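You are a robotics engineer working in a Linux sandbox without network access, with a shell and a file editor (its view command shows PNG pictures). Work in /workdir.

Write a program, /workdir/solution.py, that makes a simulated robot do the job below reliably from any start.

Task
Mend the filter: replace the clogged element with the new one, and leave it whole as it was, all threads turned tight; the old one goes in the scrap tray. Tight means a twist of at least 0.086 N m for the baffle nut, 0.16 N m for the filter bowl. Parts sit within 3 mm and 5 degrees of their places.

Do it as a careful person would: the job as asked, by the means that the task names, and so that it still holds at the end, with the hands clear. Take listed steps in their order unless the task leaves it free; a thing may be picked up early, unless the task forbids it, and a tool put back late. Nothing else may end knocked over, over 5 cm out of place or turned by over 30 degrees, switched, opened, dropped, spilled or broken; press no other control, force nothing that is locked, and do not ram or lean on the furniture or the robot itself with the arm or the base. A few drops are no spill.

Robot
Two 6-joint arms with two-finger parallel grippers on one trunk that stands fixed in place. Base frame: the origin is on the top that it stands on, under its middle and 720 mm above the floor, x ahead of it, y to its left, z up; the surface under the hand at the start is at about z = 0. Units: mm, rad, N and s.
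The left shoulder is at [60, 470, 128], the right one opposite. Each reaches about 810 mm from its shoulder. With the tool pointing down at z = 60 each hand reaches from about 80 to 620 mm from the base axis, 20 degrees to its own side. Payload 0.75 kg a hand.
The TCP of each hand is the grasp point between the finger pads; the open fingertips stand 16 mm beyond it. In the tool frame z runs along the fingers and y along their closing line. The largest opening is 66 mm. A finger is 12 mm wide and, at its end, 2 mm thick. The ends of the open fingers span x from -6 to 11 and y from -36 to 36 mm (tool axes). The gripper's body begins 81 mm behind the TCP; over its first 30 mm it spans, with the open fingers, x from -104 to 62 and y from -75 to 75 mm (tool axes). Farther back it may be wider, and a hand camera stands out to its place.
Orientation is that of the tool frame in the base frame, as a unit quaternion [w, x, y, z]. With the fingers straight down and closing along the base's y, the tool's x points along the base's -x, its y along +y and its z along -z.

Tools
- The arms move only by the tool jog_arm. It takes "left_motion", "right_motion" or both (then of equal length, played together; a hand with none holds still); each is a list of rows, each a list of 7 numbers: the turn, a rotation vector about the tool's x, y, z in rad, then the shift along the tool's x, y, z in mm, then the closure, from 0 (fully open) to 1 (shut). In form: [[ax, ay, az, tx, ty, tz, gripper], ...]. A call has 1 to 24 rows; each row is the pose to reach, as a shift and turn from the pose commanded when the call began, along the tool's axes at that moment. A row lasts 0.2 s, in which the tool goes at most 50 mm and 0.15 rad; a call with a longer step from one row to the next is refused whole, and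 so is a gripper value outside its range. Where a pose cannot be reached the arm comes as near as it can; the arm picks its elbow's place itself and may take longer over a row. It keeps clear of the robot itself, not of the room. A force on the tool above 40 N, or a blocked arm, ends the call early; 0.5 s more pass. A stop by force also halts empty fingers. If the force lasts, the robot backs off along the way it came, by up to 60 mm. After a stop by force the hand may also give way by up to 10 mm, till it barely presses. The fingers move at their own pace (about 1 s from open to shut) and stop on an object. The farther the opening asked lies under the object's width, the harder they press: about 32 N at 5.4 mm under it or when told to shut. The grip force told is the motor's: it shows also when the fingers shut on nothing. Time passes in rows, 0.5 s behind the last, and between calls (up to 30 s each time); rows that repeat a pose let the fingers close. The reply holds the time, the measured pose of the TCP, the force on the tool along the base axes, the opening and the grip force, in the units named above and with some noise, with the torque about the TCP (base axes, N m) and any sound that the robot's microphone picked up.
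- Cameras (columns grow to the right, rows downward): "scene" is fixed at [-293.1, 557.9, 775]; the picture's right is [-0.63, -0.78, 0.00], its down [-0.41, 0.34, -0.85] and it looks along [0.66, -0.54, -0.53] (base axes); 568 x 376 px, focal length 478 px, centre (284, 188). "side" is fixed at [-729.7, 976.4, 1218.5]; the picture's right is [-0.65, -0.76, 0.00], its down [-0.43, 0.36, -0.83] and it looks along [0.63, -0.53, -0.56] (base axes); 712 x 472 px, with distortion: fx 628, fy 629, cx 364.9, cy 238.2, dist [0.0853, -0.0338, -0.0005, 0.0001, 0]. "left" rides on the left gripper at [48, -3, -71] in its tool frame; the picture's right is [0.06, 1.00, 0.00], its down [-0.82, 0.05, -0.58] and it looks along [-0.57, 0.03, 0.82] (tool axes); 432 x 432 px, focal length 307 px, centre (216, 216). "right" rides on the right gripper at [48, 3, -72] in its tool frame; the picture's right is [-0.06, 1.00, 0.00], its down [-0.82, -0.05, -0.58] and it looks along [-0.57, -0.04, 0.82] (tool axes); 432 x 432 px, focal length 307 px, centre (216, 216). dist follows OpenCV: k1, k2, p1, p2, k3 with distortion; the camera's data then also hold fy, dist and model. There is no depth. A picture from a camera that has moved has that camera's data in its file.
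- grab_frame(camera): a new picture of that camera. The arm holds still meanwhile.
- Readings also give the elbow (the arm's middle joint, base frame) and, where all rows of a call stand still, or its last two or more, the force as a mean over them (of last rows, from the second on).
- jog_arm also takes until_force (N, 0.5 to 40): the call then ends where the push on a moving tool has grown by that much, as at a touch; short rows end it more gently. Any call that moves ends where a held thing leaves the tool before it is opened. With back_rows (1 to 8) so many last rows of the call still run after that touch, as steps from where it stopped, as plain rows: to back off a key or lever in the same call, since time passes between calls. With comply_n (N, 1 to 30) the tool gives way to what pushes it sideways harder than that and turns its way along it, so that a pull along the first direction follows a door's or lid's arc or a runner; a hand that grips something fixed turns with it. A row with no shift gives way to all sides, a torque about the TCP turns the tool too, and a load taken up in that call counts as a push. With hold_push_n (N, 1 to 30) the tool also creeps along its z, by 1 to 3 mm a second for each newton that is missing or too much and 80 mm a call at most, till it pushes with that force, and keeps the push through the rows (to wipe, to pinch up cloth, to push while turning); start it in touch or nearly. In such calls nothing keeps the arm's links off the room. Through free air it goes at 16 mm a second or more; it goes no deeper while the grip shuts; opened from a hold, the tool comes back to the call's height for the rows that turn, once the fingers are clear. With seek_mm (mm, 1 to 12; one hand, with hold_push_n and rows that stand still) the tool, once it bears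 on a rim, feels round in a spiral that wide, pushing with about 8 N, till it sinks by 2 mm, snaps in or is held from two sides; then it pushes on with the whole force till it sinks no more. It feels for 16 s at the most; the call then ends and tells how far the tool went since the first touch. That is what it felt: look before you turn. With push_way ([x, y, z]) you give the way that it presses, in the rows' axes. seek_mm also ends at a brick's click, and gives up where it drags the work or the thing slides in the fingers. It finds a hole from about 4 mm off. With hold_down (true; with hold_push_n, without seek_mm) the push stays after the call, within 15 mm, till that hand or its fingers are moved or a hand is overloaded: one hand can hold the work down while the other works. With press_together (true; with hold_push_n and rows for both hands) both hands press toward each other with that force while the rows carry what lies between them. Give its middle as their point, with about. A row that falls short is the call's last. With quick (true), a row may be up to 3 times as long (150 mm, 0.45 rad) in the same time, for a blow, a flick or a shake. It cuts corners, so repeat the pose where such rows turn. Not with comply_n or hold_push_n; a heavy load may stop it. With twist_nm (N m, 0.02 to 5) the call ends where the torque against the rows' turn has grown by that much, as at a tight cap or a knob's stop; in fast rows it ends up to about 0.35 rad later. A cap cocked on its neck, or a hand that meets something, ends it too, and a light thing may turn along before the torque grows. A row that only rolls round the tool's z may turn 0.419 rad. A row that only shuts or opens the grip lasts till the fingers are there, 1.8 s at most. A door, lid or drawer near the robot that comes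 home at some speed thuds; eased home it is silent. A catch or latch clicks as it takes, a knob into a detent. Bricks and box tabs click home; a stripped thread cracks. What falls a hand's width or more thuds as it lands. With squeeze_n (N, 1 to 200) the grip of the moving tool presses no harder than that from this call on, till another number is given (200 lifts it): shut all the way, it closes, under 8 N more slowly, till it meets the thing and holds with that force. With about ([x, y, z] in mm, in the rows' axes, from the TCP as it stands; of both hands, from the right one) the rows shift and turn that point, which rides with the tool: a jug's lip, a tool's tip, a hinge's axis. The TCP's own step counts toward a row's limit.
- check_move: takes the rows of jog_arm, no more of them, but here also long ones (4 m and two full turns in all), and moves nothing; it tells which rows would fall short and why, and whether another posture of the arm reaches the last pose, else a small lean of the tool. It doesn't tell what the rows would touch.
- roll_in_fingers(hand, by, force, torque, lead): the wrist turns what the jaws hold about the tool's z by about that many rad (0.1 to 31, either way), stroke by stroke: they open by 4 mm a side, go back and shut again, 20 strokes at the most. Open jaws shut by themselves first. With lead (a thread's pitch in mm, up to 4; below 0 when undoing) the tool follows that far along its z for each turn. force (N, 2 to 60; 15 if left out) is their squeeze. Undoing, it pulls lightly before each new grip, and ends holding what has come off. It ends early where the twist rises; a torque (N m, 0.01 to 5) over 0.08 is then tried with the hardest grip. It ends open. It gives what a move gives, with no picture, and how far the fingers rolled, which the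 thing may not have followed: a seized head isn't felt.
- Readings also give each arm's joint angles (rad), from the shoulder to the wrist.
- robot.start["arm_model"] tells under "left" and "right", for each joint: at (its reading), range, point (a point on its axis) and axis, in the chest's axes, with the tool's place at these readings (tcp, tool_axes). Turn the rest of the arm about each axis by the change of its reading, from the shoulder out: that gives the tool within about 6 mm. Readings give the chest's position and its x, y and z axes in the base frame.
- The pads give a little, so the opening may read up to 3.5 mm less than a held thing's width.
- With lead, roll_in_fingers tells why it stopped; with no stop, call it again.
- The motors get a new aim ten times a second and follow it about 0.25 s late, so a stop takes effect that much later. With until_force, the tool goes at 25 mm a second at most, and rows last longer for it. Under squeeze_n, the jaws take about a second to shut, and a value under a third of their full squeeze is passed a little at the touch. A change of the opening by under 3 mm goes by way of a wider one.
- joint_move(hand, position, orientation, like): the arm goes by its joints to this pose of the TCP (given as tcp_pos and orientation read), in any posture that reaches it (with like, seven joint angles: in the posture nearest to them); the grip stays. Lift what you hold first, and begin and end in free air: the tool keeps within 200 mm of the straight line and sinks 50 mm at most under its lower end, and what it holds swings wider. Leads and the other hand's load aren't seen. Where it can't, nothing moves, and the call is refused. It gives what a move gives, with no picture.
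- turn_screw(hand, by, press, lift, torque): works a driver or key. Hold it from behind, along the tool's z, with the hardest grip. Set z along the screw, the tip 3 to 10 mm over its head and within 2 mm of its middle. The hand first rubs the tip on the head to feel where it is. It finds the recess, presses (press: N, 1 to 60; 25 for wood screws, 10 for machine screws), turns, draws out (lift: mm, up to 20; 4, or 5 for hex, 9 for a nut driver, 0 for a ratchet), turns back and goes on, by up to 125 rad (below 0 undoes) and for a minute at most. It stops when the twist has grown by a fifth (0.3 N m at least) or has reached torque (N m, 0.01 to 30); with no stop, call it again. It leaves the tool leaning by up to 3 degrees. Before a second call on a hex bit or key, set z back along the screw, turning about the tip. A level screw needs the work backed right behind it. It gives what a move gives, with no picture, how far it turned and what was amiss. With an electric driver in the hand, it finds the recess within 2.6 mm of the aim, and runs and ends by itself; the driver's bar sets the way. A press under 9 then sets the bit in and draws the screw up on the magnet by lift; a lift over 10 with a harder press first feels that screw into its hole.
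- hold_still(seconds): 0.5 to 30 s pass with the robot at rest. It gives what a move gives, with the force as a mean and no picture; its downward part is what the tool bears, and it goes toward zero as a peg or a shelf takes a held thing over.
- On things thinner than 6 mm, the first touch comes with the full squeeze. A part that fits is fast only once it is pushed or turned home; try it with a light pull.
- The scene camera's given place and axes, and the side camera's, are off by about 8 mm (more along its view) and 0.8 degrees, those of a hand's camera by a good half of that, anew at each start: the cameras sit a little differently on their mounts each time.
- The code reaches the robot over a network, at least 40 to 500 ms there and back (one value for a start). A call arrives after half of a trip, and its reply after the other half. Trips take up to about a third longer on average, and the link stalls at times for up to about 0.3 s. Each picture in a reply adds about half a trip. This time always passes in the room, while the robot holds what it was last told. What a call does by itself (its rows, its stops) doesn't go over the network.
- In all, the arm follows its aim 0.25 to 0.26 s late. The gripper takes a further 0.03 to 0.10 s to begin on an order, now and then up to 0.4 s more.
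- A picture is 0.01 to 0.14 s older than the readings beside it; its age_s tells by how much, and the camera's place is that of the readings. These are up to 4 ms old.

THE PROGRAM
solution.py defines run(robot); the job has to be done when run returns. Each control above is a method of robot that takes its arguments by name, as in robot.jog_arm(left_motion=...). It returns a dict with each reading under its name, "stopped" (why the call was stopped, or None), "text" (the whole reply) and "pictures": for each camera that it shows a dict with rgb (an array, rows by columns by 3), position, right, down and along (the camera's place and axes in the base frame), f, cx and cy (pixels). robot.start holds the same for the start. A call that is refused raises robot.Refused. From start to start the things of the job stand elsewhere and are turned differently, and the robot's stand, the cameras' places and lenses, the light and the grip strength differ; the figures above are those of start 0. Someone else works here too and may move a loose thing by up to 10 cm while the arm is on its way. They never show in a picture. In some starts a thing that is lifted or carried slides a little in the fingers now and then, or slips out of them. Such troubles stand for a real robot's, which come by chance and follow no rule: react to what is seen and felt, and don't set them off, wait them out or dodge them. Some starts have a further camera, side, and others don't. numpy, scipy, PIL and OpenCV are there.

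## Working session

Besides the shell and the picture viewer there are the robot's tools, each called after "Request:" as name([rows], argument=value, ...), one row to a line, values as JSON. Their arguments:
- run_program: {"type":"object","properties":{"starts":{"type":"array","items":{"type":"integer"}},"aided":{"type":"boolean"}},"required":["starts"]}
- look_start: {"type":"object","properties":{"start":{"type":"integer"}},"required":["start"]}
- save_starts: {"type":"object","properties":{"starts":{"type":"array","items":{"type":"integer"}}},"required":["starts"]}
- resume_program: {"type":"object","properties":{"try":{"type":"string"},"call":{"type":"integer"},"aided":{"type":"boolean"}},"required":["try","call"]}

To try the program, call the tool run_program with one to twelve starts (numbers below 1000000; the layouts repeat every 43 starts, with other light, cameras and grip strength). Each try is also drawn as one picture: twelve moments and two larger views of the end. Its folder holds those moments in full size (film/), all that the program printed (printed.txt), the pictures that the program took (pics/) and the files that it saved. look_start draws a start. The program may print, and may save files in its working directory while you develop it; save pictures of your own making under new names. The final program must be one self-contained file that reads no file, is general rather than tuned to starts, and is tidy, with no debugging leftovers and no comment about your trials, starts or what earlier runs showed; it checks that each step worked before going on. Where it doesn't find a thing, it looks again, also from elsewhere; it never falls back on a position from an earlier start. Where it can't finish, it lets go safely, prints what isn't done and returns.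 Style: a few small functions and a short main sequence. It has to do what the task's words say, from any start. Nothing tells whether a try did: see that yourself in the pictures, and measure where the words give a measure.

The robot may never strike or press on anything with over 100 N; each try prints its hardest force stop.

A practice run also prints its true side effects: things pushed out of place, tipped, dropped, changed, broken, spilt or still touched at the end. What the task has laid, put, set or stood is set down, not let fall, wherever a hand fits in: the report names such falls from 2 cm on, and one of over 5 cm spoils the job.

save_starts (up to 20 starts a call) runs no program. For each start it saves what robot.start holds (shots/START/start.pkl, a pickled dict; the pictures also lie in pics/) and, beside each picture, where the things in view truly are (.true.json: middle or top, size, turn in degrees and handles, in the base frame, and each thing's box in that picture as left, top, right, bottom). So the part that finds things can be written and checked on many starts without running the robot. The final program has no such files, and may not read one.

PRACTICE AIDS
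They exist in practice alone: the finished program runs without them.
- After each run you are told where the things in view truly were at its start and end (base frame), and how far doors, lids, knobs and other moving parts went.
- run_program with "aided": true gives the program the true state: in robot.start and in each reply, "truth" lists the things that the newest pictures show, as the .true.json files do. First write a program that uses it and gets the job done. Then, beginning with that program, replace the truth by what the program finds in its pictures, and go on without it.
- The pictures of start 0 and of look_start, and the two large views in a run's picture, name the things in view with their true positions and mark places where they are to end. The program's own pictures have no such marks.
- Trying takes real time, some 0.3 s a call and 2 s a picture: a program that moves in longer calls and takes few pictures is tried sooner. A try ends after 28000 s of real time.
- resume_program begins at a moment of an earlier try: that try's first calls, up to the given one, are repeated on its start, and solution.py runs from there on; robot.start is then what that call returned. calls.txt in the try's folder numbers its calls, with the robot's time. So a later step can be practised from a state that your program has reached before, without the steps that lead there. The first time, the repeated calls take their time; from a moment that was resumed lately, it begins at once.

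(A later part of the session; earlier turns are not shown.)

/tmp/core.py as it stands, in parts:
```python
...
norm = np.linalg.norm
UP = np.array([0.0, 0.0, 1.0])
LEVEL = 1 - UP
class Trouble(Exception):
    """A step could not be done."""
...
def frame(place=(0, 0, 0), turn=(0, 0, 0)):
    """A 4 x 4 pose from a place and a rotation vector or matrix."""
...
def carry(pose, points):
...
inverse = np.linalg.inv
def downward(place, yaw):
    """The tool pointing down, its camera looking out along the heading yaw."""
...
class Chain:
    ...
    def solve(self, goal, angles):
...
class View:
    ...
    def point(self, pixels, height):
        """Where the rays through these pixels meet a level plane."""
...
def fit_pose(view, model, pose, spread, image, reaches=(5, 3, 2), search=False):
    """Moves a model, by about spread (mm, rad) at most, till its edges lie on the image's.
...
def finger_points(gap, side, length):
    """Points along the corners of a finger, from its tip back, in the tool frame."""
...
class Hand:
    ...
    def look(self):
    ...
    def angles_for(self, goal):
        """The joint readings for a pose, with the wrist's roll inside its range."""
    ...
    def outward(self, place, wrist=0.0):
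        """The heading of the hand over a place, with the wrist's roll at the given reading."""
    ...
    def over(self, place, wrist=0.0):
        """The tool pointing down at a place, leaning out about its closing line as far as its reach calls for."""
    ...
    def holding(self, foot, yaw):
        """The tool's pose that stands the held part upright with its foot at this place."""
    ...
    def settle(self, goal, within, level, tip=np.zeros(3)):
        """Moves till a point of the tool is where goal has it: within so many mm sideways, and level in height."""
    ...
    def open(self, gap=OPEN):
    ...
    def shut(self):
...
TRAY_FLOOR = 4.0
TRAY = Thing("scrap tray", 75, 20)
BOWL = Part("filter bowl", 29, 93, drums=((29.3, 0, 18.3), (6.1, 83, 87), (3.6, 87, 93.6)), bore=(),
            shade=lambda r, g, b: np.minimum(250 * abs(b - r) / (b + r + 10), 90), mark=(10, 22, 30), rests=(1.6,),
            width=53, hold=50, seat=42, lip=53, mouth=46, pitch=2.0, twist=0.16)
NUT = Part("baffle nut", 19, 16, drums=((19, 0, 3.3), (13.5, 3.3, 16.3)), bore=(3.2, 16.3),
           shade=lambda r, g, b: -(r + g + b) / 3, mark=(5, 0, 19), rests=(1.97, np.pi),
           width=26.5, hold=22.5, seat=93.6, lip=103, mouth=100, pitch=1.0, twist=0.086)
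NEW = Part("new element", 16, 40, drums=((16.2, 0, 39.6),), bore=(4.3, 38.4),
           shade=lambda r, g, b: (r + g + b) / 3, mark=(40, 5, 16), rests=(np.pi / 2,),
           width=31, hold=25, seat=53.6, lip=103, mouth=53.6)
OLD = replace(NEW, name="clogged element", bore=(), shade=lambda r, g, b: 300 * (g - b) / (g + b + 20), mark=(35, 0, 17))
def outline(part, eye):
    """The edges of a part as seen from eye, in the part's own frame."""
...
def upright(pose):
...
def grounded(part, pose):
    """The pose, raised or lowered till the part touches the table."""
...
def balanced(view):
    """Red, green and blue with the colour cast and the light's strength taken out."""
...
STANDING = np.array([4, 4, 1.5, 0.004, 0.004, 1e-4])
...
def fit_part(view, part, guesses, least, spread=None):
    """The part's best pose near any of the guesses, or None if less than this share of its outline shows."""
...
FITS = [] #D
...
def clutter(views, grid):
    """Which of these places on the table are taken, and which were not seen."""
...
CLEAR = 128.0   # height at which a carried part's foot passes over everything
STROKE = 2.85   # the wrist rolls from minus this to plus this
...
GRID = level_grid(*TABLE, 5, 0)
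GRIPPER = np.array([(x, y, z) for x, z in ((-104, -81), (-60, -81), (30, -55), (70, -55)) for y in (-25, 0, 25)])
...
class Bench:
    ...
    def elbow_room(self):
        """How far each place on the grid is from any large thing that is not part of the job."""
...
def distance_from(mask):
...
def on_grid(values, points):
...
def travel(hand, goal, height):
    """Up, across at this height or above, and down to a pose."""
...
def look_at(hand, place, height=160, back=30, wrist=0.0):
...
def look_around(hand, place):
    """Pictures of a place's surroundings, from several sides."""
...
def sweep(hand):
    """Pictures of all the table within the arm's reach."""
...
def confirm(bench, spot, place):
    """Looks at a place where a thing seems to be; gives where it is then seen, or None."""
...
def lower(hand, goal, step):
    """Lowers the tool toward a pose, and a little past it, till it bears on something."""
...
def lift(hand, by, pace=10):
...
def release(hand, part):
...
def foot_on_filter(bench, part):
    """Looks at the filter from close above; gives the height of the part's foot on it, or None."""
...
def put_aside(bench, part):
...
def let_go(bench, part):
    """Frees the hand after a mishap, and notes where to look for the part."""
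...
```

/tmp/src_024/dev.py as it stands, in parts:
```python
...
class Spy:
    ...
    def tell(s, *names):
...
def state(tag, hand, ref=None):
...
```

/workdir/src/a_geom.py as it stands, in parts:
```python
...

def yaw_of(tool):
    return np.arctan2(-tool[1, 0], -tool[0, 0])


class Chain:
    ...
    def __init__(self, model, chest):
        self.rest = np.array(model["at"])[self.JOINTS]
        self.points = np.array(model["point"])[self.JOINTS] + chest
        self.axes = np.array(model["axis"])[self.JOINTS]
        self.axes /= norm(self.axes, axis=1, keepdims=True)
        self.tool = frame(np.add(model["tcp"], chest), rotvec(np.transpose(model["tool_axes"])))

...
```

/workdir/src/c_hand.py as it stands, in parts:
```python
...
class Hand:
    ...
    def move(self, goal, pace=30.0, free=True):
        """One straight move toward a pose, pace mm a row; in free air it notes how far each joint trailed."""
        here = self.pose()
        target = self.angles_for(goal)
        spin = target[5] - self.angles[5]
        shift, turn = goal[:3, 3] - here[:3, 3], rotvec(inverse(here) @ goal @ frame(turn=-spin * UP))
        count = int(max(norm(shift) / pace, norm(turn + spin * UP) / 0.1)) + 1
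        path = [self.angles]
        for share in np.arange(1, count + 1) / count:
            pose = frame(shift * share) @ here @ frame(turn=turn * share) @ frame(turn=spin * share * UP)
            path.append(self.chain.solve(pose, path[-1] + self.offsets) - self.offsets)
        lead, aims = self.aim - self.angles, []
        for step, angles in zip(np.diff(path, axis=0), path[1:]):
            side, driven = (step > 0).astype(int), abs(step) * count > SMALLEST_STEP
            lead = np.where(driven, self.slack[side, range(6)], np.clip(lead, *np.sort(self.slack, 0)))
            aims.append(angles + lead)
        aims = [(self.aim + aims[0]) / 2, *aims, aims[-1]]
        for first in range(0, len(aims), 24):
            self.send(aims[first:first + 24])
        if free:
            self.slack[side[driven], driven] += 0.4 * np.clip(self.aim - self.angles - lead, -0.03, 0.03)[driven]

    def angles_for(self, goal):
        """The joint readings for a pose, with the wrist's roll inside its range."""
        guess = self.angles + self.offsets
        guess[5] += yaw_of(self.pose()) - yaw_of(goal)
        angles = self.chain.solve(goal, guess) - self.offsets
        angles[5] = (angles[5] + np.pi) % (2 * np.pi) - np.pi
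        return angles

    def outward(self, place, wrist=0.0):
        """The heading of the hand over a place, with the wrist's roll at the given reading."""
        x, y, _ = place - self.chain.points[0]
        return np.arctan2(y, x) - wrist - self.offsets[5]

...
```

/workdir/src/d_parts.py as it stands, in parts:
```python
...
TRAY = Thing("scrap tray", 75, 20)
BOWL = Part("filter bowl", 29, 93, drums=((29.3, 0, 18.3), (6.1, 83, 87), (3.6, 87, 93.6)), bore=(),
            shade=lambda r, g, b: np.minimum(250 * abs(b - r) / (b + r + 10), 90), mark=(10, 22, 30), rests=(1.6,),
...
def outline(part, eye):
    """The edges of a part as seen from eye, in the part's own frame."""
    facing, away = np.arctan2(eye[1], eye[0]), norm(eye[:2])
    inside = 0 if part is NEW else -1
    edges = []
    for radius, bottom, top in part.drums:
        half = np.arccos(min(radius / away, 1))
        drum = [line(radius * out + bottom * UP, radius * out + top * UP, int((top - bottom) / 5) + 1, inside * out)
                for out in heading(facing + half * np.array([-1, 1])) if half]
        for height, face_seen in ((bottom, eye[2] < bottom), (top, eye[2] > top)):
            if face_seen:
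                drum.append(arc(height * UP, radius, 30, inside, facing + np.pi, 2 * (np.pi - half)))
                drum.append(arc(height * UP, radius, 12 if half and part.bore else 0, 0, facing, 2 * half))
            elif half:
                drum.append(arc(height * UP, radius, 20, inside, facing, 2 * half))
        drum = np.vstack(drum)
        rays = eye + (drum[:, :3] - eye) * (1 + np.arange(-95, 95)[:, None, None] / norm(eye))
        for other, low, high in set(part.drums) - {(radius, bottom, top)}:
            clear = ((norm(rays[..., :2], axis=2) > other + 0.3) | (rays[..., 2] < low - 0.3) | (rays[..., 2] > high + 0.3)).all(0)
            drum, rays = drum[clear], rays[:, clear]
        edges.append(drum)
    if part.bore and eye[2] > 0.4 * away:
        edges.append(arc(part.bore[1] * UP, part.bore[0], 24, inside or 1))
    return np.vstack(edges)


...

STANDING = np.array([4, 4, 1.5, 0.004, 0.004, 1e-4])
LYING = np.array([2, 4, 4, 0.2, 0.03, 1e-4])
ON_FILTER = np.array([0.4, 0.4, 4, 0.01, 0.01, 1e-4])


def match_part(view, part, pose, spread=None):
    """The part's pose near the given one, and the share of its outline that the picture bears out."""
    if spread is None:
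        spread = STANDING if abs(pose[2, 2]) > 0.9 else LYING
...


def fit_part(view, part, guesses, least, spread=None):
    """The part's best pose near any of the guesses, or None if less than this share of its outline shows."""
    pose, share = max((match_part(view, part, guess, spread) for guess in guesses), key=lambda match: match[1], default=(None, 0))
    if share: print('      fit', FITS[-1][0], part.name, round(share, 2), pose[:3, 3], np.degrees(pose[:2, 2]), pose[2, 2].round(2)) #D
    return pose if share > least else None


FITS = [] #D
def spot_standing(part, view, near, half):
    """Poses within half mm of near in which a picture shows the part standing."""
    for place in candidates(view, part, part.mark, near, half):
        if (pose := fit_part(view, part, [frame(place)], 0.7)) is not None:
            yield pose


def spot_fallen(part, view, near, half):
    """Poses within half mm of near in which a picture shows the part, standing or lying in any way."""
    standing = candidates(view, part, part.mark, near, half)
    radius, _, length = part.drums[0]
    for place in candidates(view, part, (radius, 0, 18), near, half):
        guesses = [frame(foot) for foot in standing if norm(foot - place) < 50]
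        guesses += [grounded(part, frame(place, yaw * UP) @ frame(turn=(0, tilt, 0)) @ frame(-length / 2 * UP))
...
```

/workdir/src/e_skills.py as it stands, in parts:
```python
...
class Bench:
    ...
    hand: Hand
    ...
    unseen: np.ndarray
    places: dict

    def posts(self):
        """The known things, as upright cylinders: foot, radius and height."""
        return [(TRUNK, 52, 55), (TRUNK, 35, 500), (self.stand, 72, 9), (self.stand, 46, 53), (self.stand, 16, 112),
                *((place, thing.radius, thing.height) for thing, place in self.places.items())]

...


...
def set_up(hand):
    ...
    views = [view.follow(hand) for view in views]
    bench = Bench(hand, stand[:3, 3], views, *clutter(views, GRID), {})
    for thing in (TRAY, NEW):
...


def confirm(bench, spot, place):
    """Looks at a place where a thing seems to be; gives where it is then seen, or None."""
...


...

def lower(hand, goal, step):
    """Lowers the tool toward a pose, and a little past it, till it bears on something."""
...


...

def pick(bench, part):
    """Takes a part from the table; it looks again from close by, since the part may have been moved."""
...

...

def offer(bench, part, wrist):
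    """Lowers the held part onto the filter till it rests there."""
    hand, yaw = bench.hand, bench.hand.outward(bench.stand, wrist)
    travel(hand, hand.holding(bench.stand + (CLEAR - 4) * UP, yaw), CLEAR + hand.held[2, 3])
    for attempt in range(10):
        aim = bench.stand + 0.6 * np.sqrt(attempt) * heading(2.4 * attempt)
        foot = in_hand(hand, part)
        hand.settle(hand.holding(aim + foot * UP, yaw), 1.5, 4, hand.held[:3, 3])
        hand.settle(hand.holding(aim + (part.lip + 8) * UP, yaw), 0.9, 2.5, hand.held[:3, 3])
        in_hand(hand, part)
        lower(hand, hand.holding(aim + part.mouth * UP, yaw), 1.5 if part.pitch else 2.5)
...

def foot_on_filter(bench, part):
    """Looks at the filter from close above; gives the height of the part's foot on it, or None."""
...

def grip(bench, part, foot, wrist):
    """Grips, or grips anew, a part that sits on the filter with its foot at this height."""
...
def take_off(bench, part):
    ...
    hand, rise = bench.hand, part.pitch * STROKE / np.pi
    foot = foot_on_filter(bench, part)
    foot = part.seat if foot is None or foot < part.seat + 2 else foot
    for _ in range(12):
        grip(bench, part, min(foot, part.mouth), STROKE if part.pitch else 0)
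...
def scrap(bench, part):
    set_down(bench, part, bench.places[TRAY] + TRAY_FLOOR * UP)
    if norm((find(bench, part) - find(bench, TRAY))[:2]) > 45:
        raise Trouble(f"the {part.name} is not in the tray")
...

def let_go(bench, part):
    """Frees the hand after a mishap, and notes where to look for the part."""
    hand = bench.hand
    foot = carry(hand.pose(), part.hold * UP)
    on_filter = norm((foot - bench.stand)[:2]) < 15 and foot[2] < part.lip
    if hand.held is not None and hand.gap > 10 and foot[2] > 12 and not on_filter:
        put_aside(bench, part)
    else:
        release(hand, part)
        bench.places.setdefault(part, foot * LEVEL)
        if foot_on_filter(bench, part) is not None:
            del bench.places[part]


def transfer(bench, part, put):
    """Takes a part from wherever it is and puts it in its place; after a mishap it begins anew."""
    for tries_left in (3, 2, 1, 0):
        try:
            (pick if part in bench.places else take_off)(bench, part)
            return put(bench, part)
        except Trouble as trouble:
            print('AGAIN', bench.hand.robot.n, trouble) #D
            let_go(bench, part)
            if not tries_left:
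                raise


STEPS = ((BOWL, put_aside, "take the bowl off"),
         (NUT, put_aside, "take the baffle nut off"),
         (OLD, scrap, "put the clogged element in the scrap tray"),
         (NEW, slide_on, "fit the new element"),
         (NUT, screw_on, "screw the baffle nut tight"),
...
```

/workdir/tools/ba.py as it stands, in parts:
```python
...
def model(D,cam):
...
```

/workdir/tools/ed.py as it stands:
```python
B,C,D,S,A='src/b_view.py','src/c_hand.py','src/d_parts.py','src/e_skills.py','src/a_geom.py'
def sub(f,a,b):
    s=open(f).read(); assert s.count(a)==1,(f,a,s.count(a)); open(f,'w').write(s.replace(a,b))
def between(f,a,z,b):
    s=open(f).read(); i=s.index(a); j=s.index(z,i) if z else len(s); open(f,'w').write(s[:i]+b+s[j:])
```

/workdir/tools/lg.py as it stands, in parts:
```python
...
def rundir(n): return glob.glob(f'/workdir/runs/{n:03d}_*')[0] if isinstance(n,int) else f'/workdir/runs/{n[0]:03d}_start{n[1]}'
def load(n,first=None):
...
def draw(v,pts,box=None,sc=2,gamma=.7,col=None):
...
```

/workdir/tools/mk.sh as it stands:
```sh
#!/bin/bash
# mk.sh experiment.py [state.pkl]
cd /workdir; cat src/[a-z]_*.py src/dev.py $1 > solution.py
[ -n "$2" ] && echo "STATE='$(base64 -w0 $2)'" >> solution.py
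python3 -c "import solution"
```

View /workdir/v/m.png

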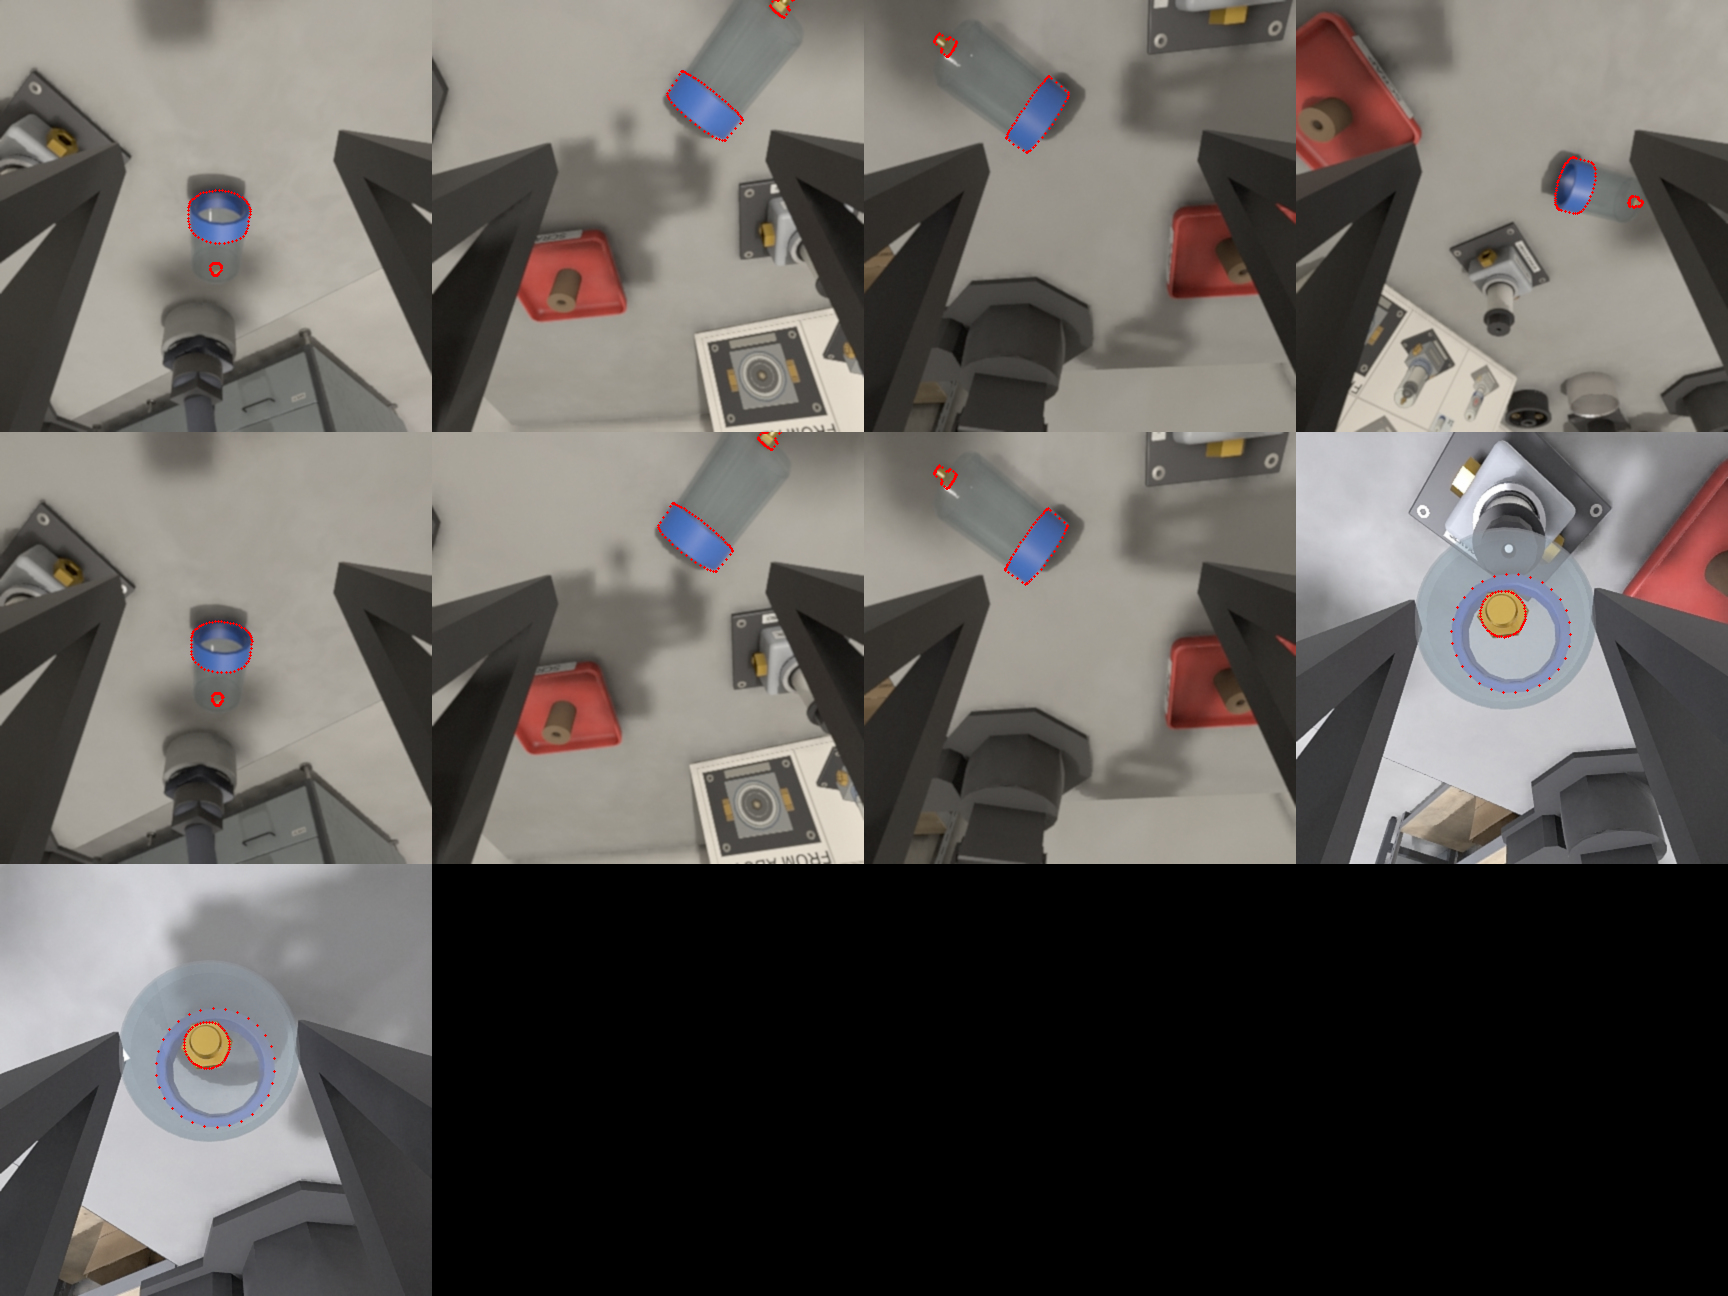

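```bash
cd /workdir && python3 - <<'E'
import sys; sys.path.insert(0,'tools')
from ed import *
# outline point counts, ranking
sub(D,'''        half = np.arccos(min(radius / away, 1))
''','''        half, count = np.arccos(min(radius / away, 1)), int(4 + 0.4 * radius)
''')
sub(D,'radius, 30, inside','radius, 3 * count, inside')
sub(D,'12 if half and part.bore else 0','count if half and part.bore else 0')
sub(D,'radius, 20, inside','radius, 2 * count, inside')
between(D,'def match_part','FITS = []','''def fit_part(view, part, guesses, least, spread=None):
    """The part's best pose near any of the guesses, or None if less than this share of its outline is borne out."""
    image, best = part.shade(*balanced(view)), (0, None)
    top = (0, np.eye(4)) #D
    FITS.append((getattr(view, 'call', 0), part.name, guesses, least, spread)) #D
    for guess in guesses:
        pivot = (part.hold - 10 if upright(guess) else part.drums[0][2] / 2) * UP
        loose = spread or (STANDING if abs(guess[2, 2]) > 0.9 else LYING)
        pose, matches, share = fit_pose(view, lambda eye: outline(part, eye + pivot) - np.r_[pivot, np.zeros(6)],
                                        guess @ frame(pivot), np.array(loose), image, search=True)
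        pose = pose @ frame(-pivot)
        score = len(matches[0]) / len(outline(part, carry(inverse(pose), view.pose[:3, 3])))
        if share > least and score > best[0]:
            best = (score, pose)
            top = (share, pose) #D
        elif best[1] is None and share > top[0]: top = (share, pose) #D
    print('      fit', FITS[-1][0], part.name, round(top[0], 2), top[1][:3, 3], np.degrees(top[1][:2, 2]), top[1][2, 2].round(2)) #D
    return best[1]


''')
sub(D,'''STANDING = np.array([4, 4, 1.5, 0.004, 0.004, 1e-4])
LYING = np.array([2, 4, 4, 0.2, 0.03, 1e-4])
ON_FILTER = np.array([0.4, 0.4, 4, 0.01, 0.01, 1e-4])''','''STANDING = (4, 4, 1.5, 0.004, 0.004, 1e-4)
LYING = (2, 4, 4, 0.2, 0.03, 1e-4)
ON_FILTER = (0.4, 0.4, 4, 0.01, 0.01, 1e-4)
ASKEW = (3, 3, 4, 0.06, 0.06, 1e-4)''')

# reach
sub(A,'''        self.rest = np.array(model["at"])[self.JOINTS]
''','''        self.rest = np.array(model["at"])[self.JOINTS]
        self.low, self.high = np.array(model["range"])[self.JOINTS].T
''')
between(C,'    def angles_for','    def outward','''    def angles_for(self, goal):
        """The joint readings for a pose, or None if the arm can't take it with its wrist bent down."""
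        guess = self.angles + self.offsets
        guess[5] += yaw_of(self.pose()) - yaw_of(goal)
        angles = self.chain.solve(goal, guess) - self.offsets
        angles[5] = wrapped(angles[5])
        reached = np.allclose(self.chain.pose(angles + self.offsets), goal, atol=0.01)
        return angles if reached and angles[4] > 0.1 and all((angles > self.chain.low) & (angles < self.chain.high)) else None

''')
sub(C,'''        here = self.pose()
        target = self.angles_for(goal)
''','''        here, target = self.pose(), self.angles_for(goal)
        if target is None:
            raise Trouble("a place is out of the arm's reach")
''')
sub(A,'''def yaw_of(tool):''','''def wrapped(angle):
    return (angle + np.pi) % (2 * np.pi) - np.pi


def yaw_of(tool):''')

sub(S,'''    places: dict

''','''    places: dict
    fallen: set

''')
sub(S,'''*((place, thing.radius, thing.height) for thing, place in self.places.items())''','''*((pose[:3, 3], thing.radius, thing.height) for thing, pose in self.places.items())''')
sub(S,'*clutter(views, GRID), {})','*clutter(views, GRID), {}, set())')
between(S,'def confirm','def lower','''def confirm(bench, spot, pose):
    """Looks at where a thing seems to be; gives the pose in which it is then seen, or None."""
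    for _ in range(3):
        place = pose[:3, 3] * LEVEL
        view = look_at(bench.hand, place, 160 if on_grid(bench.elbow_room(), place) > 10 else 260)
        pose = next(iter(spot(view, place, 130)), None)
        if pose is None or norm(pose[:2, 3] - place[:2]) < 25:
            return pose
    return None


def find(bench, thing):
    """A thing's pose: where it was before, near there, or else anywhere in reach."""
    spot = spot_tray if thing is TRAY else partial(spot_fallen if thing in bench.fallen else spot_standing, thing)
    known = [bench.places[thing]] if thing in bench.places else []
    views = chain(look_around(bench.hand, known[0][:3, 3] * LEVEL) if known else bench.views, sweep(bench.hand))
    for hint in chain(known, (pose for view in views for pose in spot(view, view.point(view.centre * (1, 0.7), 0), 280))):
        if (pose := confirm(bench, spot, hint)) is not None:
            bench.places[thing] = pose
            print('found', thing.name, pose[:3, 3], pose[:3, 2]) #D
            return pose
    raise Trouble(f"the {thing.name} was not found")


def free_spot(bench, room=1):
    """A bare place on the table near the stand, with so many times the upright hand's room around it."""
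    reach = norm((GRID - bench.hand.chain.points[0]) * LEVEL, axis=2)
    margins = [distance_from(bench.taken) - 45, distance_from(bench.unseen) - 20, bench.elbow_room() - 125 * room,
               reach - 170 - 30 * room, 535 - 30 * room - reach]
    margins += [norm((GRID - foot) * LEVEL, axis=2) - radius - room * min(30 + height, 110) for foot, radius, height in bench.posts()]
    score = np.minimum(np.min(margins, 0), 35) - 0.05 * norm(GRID - bench.stand, axis=2)
    print('spot', GRID.reshape(-1, 3)[score.argmax()], np.array([m.ravel()[score.argmax()] for m in margins]).round()) #D
    return GRID.reshape(-1, 3)[score.argmax()]


def roomy_wrist(bench, part, tool_at, wrists=np.linspace(-STROKE, STROKE, 39)):
    """The wrist's roll for which the tool's pose at a part keeps the open hand clearest of all else."""
    room = bench.elbow_room()
    shape = np.vstack([GRIPPER, *(finger_points(part.width + 24, side, 97) for side in (-1, 1))])
    posts = [post for post in bench.posts() if norm(post[0][:2] - tool_at(0)[:2, 3]) > 25]

    def crowding(wrist):
        tool = tool_at(wrist)
        if bench.hand.angles_for(tool) is None:
            return np.inf
        body = carry(tool, shape)
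        gaps = [np.maximum(norm((body - foot)[:, :2], axis=1) - radius, body[:, 2] - height) for foot, radius, height in posts]
        gaps.append(on_grid(room, body))
        awkward = 5 * abs(wrist + (STROKE if part.pitch else 0)) + (norm(tool[:2, 2]) / 0.35) ** 10
        return np.sum(np.maximum(20 - np.min(gaps, 1), 0) ** 2) + awkward

    wrist = min(wrists, key=crowding) #D
    print('wrist', round(wrist, 2), np.round([crowding(wrist), crowding(0)])) #D
    return min(wrists, key=crowding)


# ---------------------------------------------------------------- handling

def in_hand(hand, part):
    """Looks at the held part, which may have slid or swung; gives the height of its foot."""
    if abs(hand.gap - part.width) > 4:
        raise Trouble(f"the {part.name} is not in the hand")
    view = hand.look()
    spread = (max(0.4, 0.012 * part.height), 0.4, 6, 0.0006 * part.height, 0.0006 * part.height, 1e-4)
    pose = fit_part(view, part, [view.tool @ hand.held], 0.45, spread)
    if pose is None:
        swung = [view.tool @ frame(10 * UP, (0, swing, 0)) @ frame((slide * part.height - 10) * UP) @ hand.held
                 for swing in np.linspace(-0.6, 0.6, 9) for slide in (0, 0.1, 0.2, 0.3, 0.4)]
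        pose = fit_part(view, part, swung, 0.45, spread)
    hand.robot.tell(part.name) #D
    if pose is None:
        raise Trouble(f"the {part.name} was not made out in the hand")
    hand.held = inverse(view.tool) @ pose
    print(f'[{hand.robot.n}] held', part.name, hand.held[:3, 3], np.degrees(hand.held[:2, 2]), hand.gap) #D
    return pose[2, 3]


''')
between(S,'def pick','def offer','''def reach_for(hand, part, pose, tool_at):
    """Grips a part on the table, after a look from close by; gives its pose, or None if it has been moved."""
    above = tool_at(pose) @ frame((part.hold - part.height - 35) * UP)
    hand.open(part.width + 24)
    travel(hand, above, 160)
    hand.settle(above, 1.5, 3)
    if (pose := fit_part(hand.look(), part, [pose], 0.5)) is not None:
        hand.settle(tool_at(pose), 0.8, 1.2)
        hand.shut()
        state('picked', hand, pose[:3, 3]) #D
        hand.held = inverse(hand.pose()) @ pose
        hand.held[1, 3] = 0
    return pose


def stand_up(bench, part):
    """Turns a fallen part toward upright by leaning the hand; first it must lie across the arm, with room around."""
    hand, pose = bench.hand, bench.places.pop(part)
    spot, middle = free_spot(bench, 2), part.height / 2 * UP
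    across = hand.outward(carry(pose, middle)) - np.arctan2(pose[1, 2], pose[0, 2]) if pose[2, 2] > -0.9 else np.pi / 2
    ready = norm((carry(pose, middle) - spot)[:2]) < 70 and abs(np.cos(across)) < 0.45

    def tool_at(pose, wrist):
        place = np.maximum(carry(pose, middle), (-np.inf, -np.inf, 13))
        return hand.over(place) @ frame(turn=wrist * UP) @ frame(turn=(0, 0.66 * ready, 0)) @ frame(-8 * UP)

    wrists = wrapped(across + np.array([0] if ready else [0, np.pi]))
    wrist = roomy_wrist(bench, part, partial(tool_at, pose), wrists)
    bench.places[part] = pose
    if reach_for(hand, part, pose, partial(tool_at, wrist=wrist)) is None:
        return
    if hand.gap < 10:
        raise Trouble(f"the fallen {part.name} could not be gripped")
    tool = hand.over(spot, np.copysign(np.pi / 2, wrist)) @ frame(turn=(0, -0.78 * ready, 0))
    goal = grounded(part, tool @ hand.held) @ inverse(hand.held)
    lift(hand, 40)
    travel(hand, frame(40 * UP) @ goal, 0 if ready else CLEAR + 50)
    hand.settle(frame(12 * UP) @ goal, 3, 3)
    lower(hand, goal, 2)
    bench.places[part] = goal @ hand.held
    release(hand, part)


def pick(bench, part):
    """Takes a part from the table, standing it up first if it has fallen over."""
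    hand = bench.hand

    def tool_at(pose, wrist):
        return hand.over(carry(pose, part.hold * UP), wrist)

    for _ in range(8):
        pose = find(bench, part)
        if not upright(pose):
            stand_up(bench, part)
            continue
        wrist = roomy_wrist(bench, part, partial(tool_at, pose))
        pose = frame(pose[:3, 3], hand.outward(pose[:3, 3], wrist) * UP)
        if reach_for(hand, part, pose, partial(tool_at, wrist=wrist)) is not None:
            break
    if hand.held is None or abs(hand.gap - part.width) > 4:
        raise Trouble(f"the {part.name} could not be gripped")
    if (pose := fit_part(hand.look(), part, [hand.pose() @ hand.held], 0.4, GRIPPED)) is not None:
        hand.held = inverse(hand.pose()) @ pose
    print('first', hand.held[:3, 3], np.degrees(hand.held[:2, 2])) #D
    del bench.places[part]
    lift(hand, 20, 6)


def set_down(bench, part, place):
    hand = bench.hand

    def tool_at(wrist):
        return hand.holding(place, hand.outward(place, wrist))

    wrist = roomy_wrist(bench, part, tool_at)
    travel(hand, frame(25 * UP) @ tool_at(wrist), CLEAR + hand.held[2, 3])
    with suppress(Trouble):
        in_hand(hand, part)
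    hand.settle(frame(11 * UP) @ tool_at(wrist), 2, 3)
    lower(hand, tool_at(wrist), 2)
    if in_hand(hand, part) > place[2] + 6:
        raise Trouble(f"something is in the way of the {part.name}")
    release(hand, part)
    bench.places[part] = frame(place)


''')
sub(D,'ASKEW = ','GRIPPED = (1.5, 0.4, 0.3, 0.004, 0.004, 1e-4)\nASKEW = ')
sub(S,'''    travel(hand, hand.holding(bench.stand + (CLEAR - 4) * UP, yaw), CLEAR + hand.held[2, 3])
''','''    above = hand.holding(bench.stand + (CLEAR + 0.2 * part.height - 6) * UP, yaw)
    travel(hand, above, above[2, 3])
''')
sub(S,'''        foot = in_hand(hand, part)
''','''        foot = in_hand(hand, part)
        if norm(hand.held[:2, 2]) > MOST_SWING:
            raise Trouble(f"the {part.name} hangs askew in the hand")
''')
sub(S,'TRUNK = ','MOST_SWING = 0.45\nTRUNK = ')
between(S,'def foot_on_filter','def grip','''def on_filter(bench, part):
    """Looks at the filter from close above; gives the part's pose on the stand, or None if it isn't there."""
    hand = bench.hand
    above = downward(bench.stand + max(part.mouth + part.height + 30, 140) * UP, hand.outward(bench.stand, 0))
    travel(hand, above, 170)
    hand.settle(above, 1.5, 3)
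    view = hand.look()
    guesses = [frame(bench.stand + foot * UP) for foot in np.arange(part.seat, part.lip + 12, 7)]
    pose = fit_part(view, part, guesses[:1], 0.5, ON_FILTER)
    if pose is None:
        pose = fit_part(view, part, guesses, 0.6, ASKEW)
    hand.robot.tell(part.name) #D
    return None if pose is None else frame(-bench.stand) @ pose


''')
sub(S,'''    foot = foot_on_filter(bench, part)
    foot = part.seat if foot is None or foot < part.seat + 2 else foot
''','''    pose = on_filter(bench, part)
    foot = part.seat if pose is None or pose[2, 3] < part.seat + 2 else pose[2, 3]
''')
sub(S,'''    foot = foot_on_filter(bench, part)
    if foot is None or abs(foot - part.seat) > 2.5:''','''    pose = on_filter(bench, part)
    if pose is None or norm(pose[:3, 3] - part.seat * UP) > 2.8:''')
sub(S,'bench.places[TRAY] + TRAY_FLOOR * UP','carry(bench.places[TRAY], TRAY_FLOOR * UP)')
sub(S,'(find(bench, part) - find(bench, TRAY))[:2])','(find(bench, part) - find(bench, TRAY))[:2, 3])')
between(S,'def let_go','STEPS = ','''def let_go(bench, part):
    """Frees the hand after a mishap; a part that it still carries is first set down."""
    hand = bench.hand
    bench.fallen.add(part)
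    if hand.held is not None and hand.gap > 10:
        foot = (hand.pose() @ hand.held)[:3, 3]
        if foot[2] > (part.lip if norm((foot - bench.stand)[:2]) < 15 else 12):
            with suppress(Trouble):
                return put_aside(bench, part)
    with suppress(Trouble):
        release(hand, part)


def transfer(bench, part, put):
    """Takes a part from wherever it is and puts it in its place; after a mishap it looks for it and begins anew."""
    for tries_left in reversed(range(5)):
        try:
            if part in bench.fallen and part not in bench.places:
                bench.places[part] = bench.hand.pose()
                if on_filter(bench, part) is not None:
                    del bench.places[part]
            (pick if part in bench.places else take_off)(bench, part)
            return put(bench, part)
        except Trouble as trouble:
            print('AGAIN', bench.hand.robot.n, trouble) #D
            let_go(bench, part)
            if not tries_left:
                raise


''')
E
cat > tools/refit.py <<'E'
import sys; sys.path.insert(0,'/workdir/tools')
from lg import *
P={p.name:p for p in (BOWL,NUT,NEW,OLD)}
def fits(n):
    V={k:v for k,v,t in views(n)}
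    out=[]
    for f in pickle.load(open(rundir(n)+'/fits.pkl','rb')):
        if len(f)==4: f=(f[0],f[1],[f[2]],.4,tuple(f[3]))
        out.append((f[0],V[f[0]],P[f[1]],*f[2:]))
    return out
def show(v,part,pose,**k):
    return draw(v,[] if pose is None else [carry(pose,outline(part,(inverse(pose)@v.pose)[:3,3])[:,:3])],**k)
def shade(v,part,sc=1):
    s=part.shade(*balanced(v)); s=(255*(s-s.min())/np.ptp(s)).astype(np.uint8); return cv2.resize(np.dstack([s]*3),None,fx=sc,fy=sc)
E
cat > /tmp/a.py <<'E'
import sys,io,contextlib,re,collections; sys.path.insert(0,'tools')
from refit import *
from multiprocessing import Pool
def go(n):
    old=[l.split('fit')[1] for l in open(rundir(n)+'/printed.txt') if l.startswith('      fit')]
    R=[]
    for (k,v,part,g,least,spread),o in zip(fits(n),old):
        f=io.StringIO()
        with contextlib.redirect_stdout(f): fit_part(v,part,g,0,spread)
        num=lambda s:np.array(re.findall(r'-?\d+\.?\d*',s),float)[1:5]
        a,b=num(o),num(f.getvalue())
        R.append((part.name,spread[:3],a[0],b[0],*(b-a)[1:]))
    return R
with Pool(2) as p: R=sum(p.map(go,[(24,s) for s in (28,29,31,32,33,34,35,37)]+[(25,30),(25,36)]),[])
G=collections.defaultdict(list)
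for r in R:
    if r[2]>.4: G[r[:2]].append(r[2:])
for k in sorted(G):
    a=np.array(G[k]); print(k[0],np.array(k[1]),len(a),'old',np.percentile(a[:,0],[0,10,50]),'new',np.percentile(a[:,1],[0,10,50]),'d',a[:,2:].mean(0),abs(a[:,2:]).max(0))
E
OMP_NUM_THREADS=1 python3 /tmp/a.py
```

```text
baffle nut [0.4 0.4 4. ] 20 old [0.73 0.77 0.81] new [0.74 0.77 0.82] d [-0.    0.01 -0.02] [0.06 0.08 0.18]
baffle nut [0.4 0.4 6. ] 60 old [0.69 0.78 0.86] new [0.7  0.79 0.86] d [-0.02 -0.   -0.02] [0.14 0.07 0.13]
baffle nut [1.5 0.4 0.3] 10 old [0.78 0.82 0.88] new [0.77 0.78 0.86] d [-0.03 -0.   -0.05] [0.06 0.05 0.11]
baffle nut [4.  4.  1.5] 20 old [0.84 0.9  0.95] new [0.86 0.9  0.96] d [ 0.01  0.01 -0.07] [0.12 0.06 0.29]
clogged element [0.4 0.4 4. ] 10 old [0.8  0.83 0.87] new [0.8  0.82 0.85] d [ 0.   -0.01 -0.05] [0.11 0.15 0.27]
clogged element [0.4 0.4 6. ] 30 old [0.76 0.8  0.9 ] new [0.75 0.81 0.9 ] d [ 0.   -0.01 -0.02] [0.16 0.09 0.09]
clogged element [4.  4.  1.5] 10 old [0.82 0.83 0.92] new [0.82 0.85 0.92] d [-0.01 -0.01  0.03] [0.05 0.03 0.15]
filter bowl [0.4 0.4 4. ] 20 old [0.74 0.78 0.8 ] new [0.77 0.79 0.81] d [ 0.05  0.01 -1.26] [0.17 0.14 2.13]
filter bowl [0.4 0.4 6. ] 69 old [0.52 0.57 0.67] new [0.57 0.67 0.8 ] d [ 0.12  0.23 -0.91] [0.94 1.14 1.94]
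filter bowl [1.5 0.4 0.3] 10 old [0.54 0.54 0.69] new [0.75 0.79 0.84] d [-0.08  0.21 -0.29] [0.21 0.48 0.88]
filter bowl [4.  4.  1.5] 20 old [0.82 0.85 0.94] new [0.73 0.81 0.94] d [-0.04  0.15 -2.06] [0.36 0.5  2.64]
new element [0.4 0.4 4. ] 10 old [0.78 0.79 0.87] new [0.79 0.81 0.88] d [-0.    0.    0.01] [0.02 0.03 0.08]
new element [0.4 0.4 6. ] 30 old [0.74 0.76 0.84] new [0.71 0.76 0.84] d [ 0.   -0.    0.01] [0.05 0.05 0.29]
new element [1.5 0.4 0.3] 10 old [0.77 0.78 0.88] new [0.77 0.78 0.87] d [-0.   -0.    0.01] [0.01 0.02 0.09]
new element [4.  4.  1.5] 42 old [0.47 0.9  0.96] new [0.49 0.91 0.96] d [-0.3  -0.28 -0.18] [2.67 3.91 1.75]
```

```bash
cd /workdir && python3 - <<'E'
import sys; sys.path.insert(0,'tools')
from ed import *
sub(D,'((29.3, 0, 18.3), (6.1, 83, 87), (3.6, 87, 93.6))','((29.15, 0, 18), (6.05, 82.6, 86.6), (3.6, 86.6, 93.1))')
sub(S,'[view.tool @ hand.held], 0.45, spread)','[view.tool @ hand.held], 0.55, spread)')
sub(S,'frame(25 * UP) @ tool_at(wrist)','frame((20 + 0.2 * part.height) * UP) @ tool_at(wrist)')
E
cat > tools/drop.py <<'E'

def dropper(put, lean, height):
    done = []
    def f(bench, part):
        if done: return put(bench, part)
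        done.append(1); hand = bench.hand
        rnd = np.random.default_rng(int(abs(bench.stand[0]) * 1000) + int(part.height))
        spot = free_spot(bench)
        goal = hand.over(spot + (height + part.hold) * UP, rnd.choice([-1, 1]) * rnd.uniform(0.8, 2.0)) @ frame(turn=(0, -lean, 0))
        travel(hand, goal, CLEAR + part.hold + 20)
        hand.open(); hand.shut()
        raise Trouble('TEST DROP')
    return f
STEPS = ((BOWL, dropper(put_aside, 0.9, 25), 'a'), (NUT, dropper(put_aside, 1.5, 65), 'b'), (OLD, dropper(scrap, 1.0, 25), 'c'), (NEW, dropper(slide_on, 1.0, 25), 'd'))
_find = find
def find(bench, thing):
    try: return _find(bench, thing)
    finally: bench.hand.robot.tell(thing.name)
E
tools/mk.sh tools/drop.py
```

```text
(no output)
```

Request:
run_program(starts=[39], aided=true)

```text
start 39: the program ran to its end; ended at 972 s after 553 calls; force stops 0; side effects: none; picture: runs/026_start39/film.png
truly, at the start (base frame, mm): element middle [173.0, -175.0, 20.0], turned -173.0 degrees; baffle nut middle [283.0, -70.0, 102.0], turned -90.0 degrees; filter bowl middle [283.0, -70.0, 89.0], turned -90.0 degrees; clogged element middle [283.0, -70.0, 74.0], turned -90.0 degrees; scrap tray top [328.0, -340.0, 4.0], turned -90.0 degrees; finished rotor middle [318.0, 490.0, 95.0], turned -90.0 degrees; aluminium sleeve middle [283.0, 320.0, 21.0], turned -90.0 degrees; steel hub middle [458.0, 571.0, 28.0], turned -90.0 degrees; scrap tray middle [328.0, -340.0, 10.0], turned -90.0 degrees; moulded carrier middle [428.0, 320.0, 24.0], turned -90.0 degrees; yellow tray middle [308.0, 680.0, 10.0], turned -90.0 degrees; leaflet middle [631.0, 530.0, 133.0], turned -90.0 degrees; leaflet middle [571.0, -123.0, 133.0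], turned -104.0 degrees
truly, at the end (base frame, mm): element middle [139.0, -136.0, 16.0], turned -54.0 degrees; baffle nut middle [481.0, -467.0, 8.0], turned -28.0 degrees; filter bowl middle [67.0, -230.0, 47.0], turned 11.0 degrees; clogged element middle [330.0, -339.0, 24.0], turned -70.0 degrees; scrap tray top [328.0, -340.0, 4.0], turned -90.0 degrees; finished rotor middle [318.0, 490.0, 95.0], turned -90.0 degrees; leaflet middle [571.0, -123.0, 133.0], turned -104.0 degrees; scrap tray middle [328.0, -340.0, 10.0], turned -90.0 degrees; aluminium sleeve middle [283.0, 320.0, 21.0], turned -90.0 degrees; steel hub middle [458.0, 571.0, 28.0], turned -90.0 degrees; moulded carrier middle [428.0, 320.0, 24.0], turned -90.0 degrees; yellow tray middle [308.0, 680.0, 10.0], turned -90.0 degrees; leaflet middle [631.0, 530.0, 133.0], turned -90.0 degrees
```

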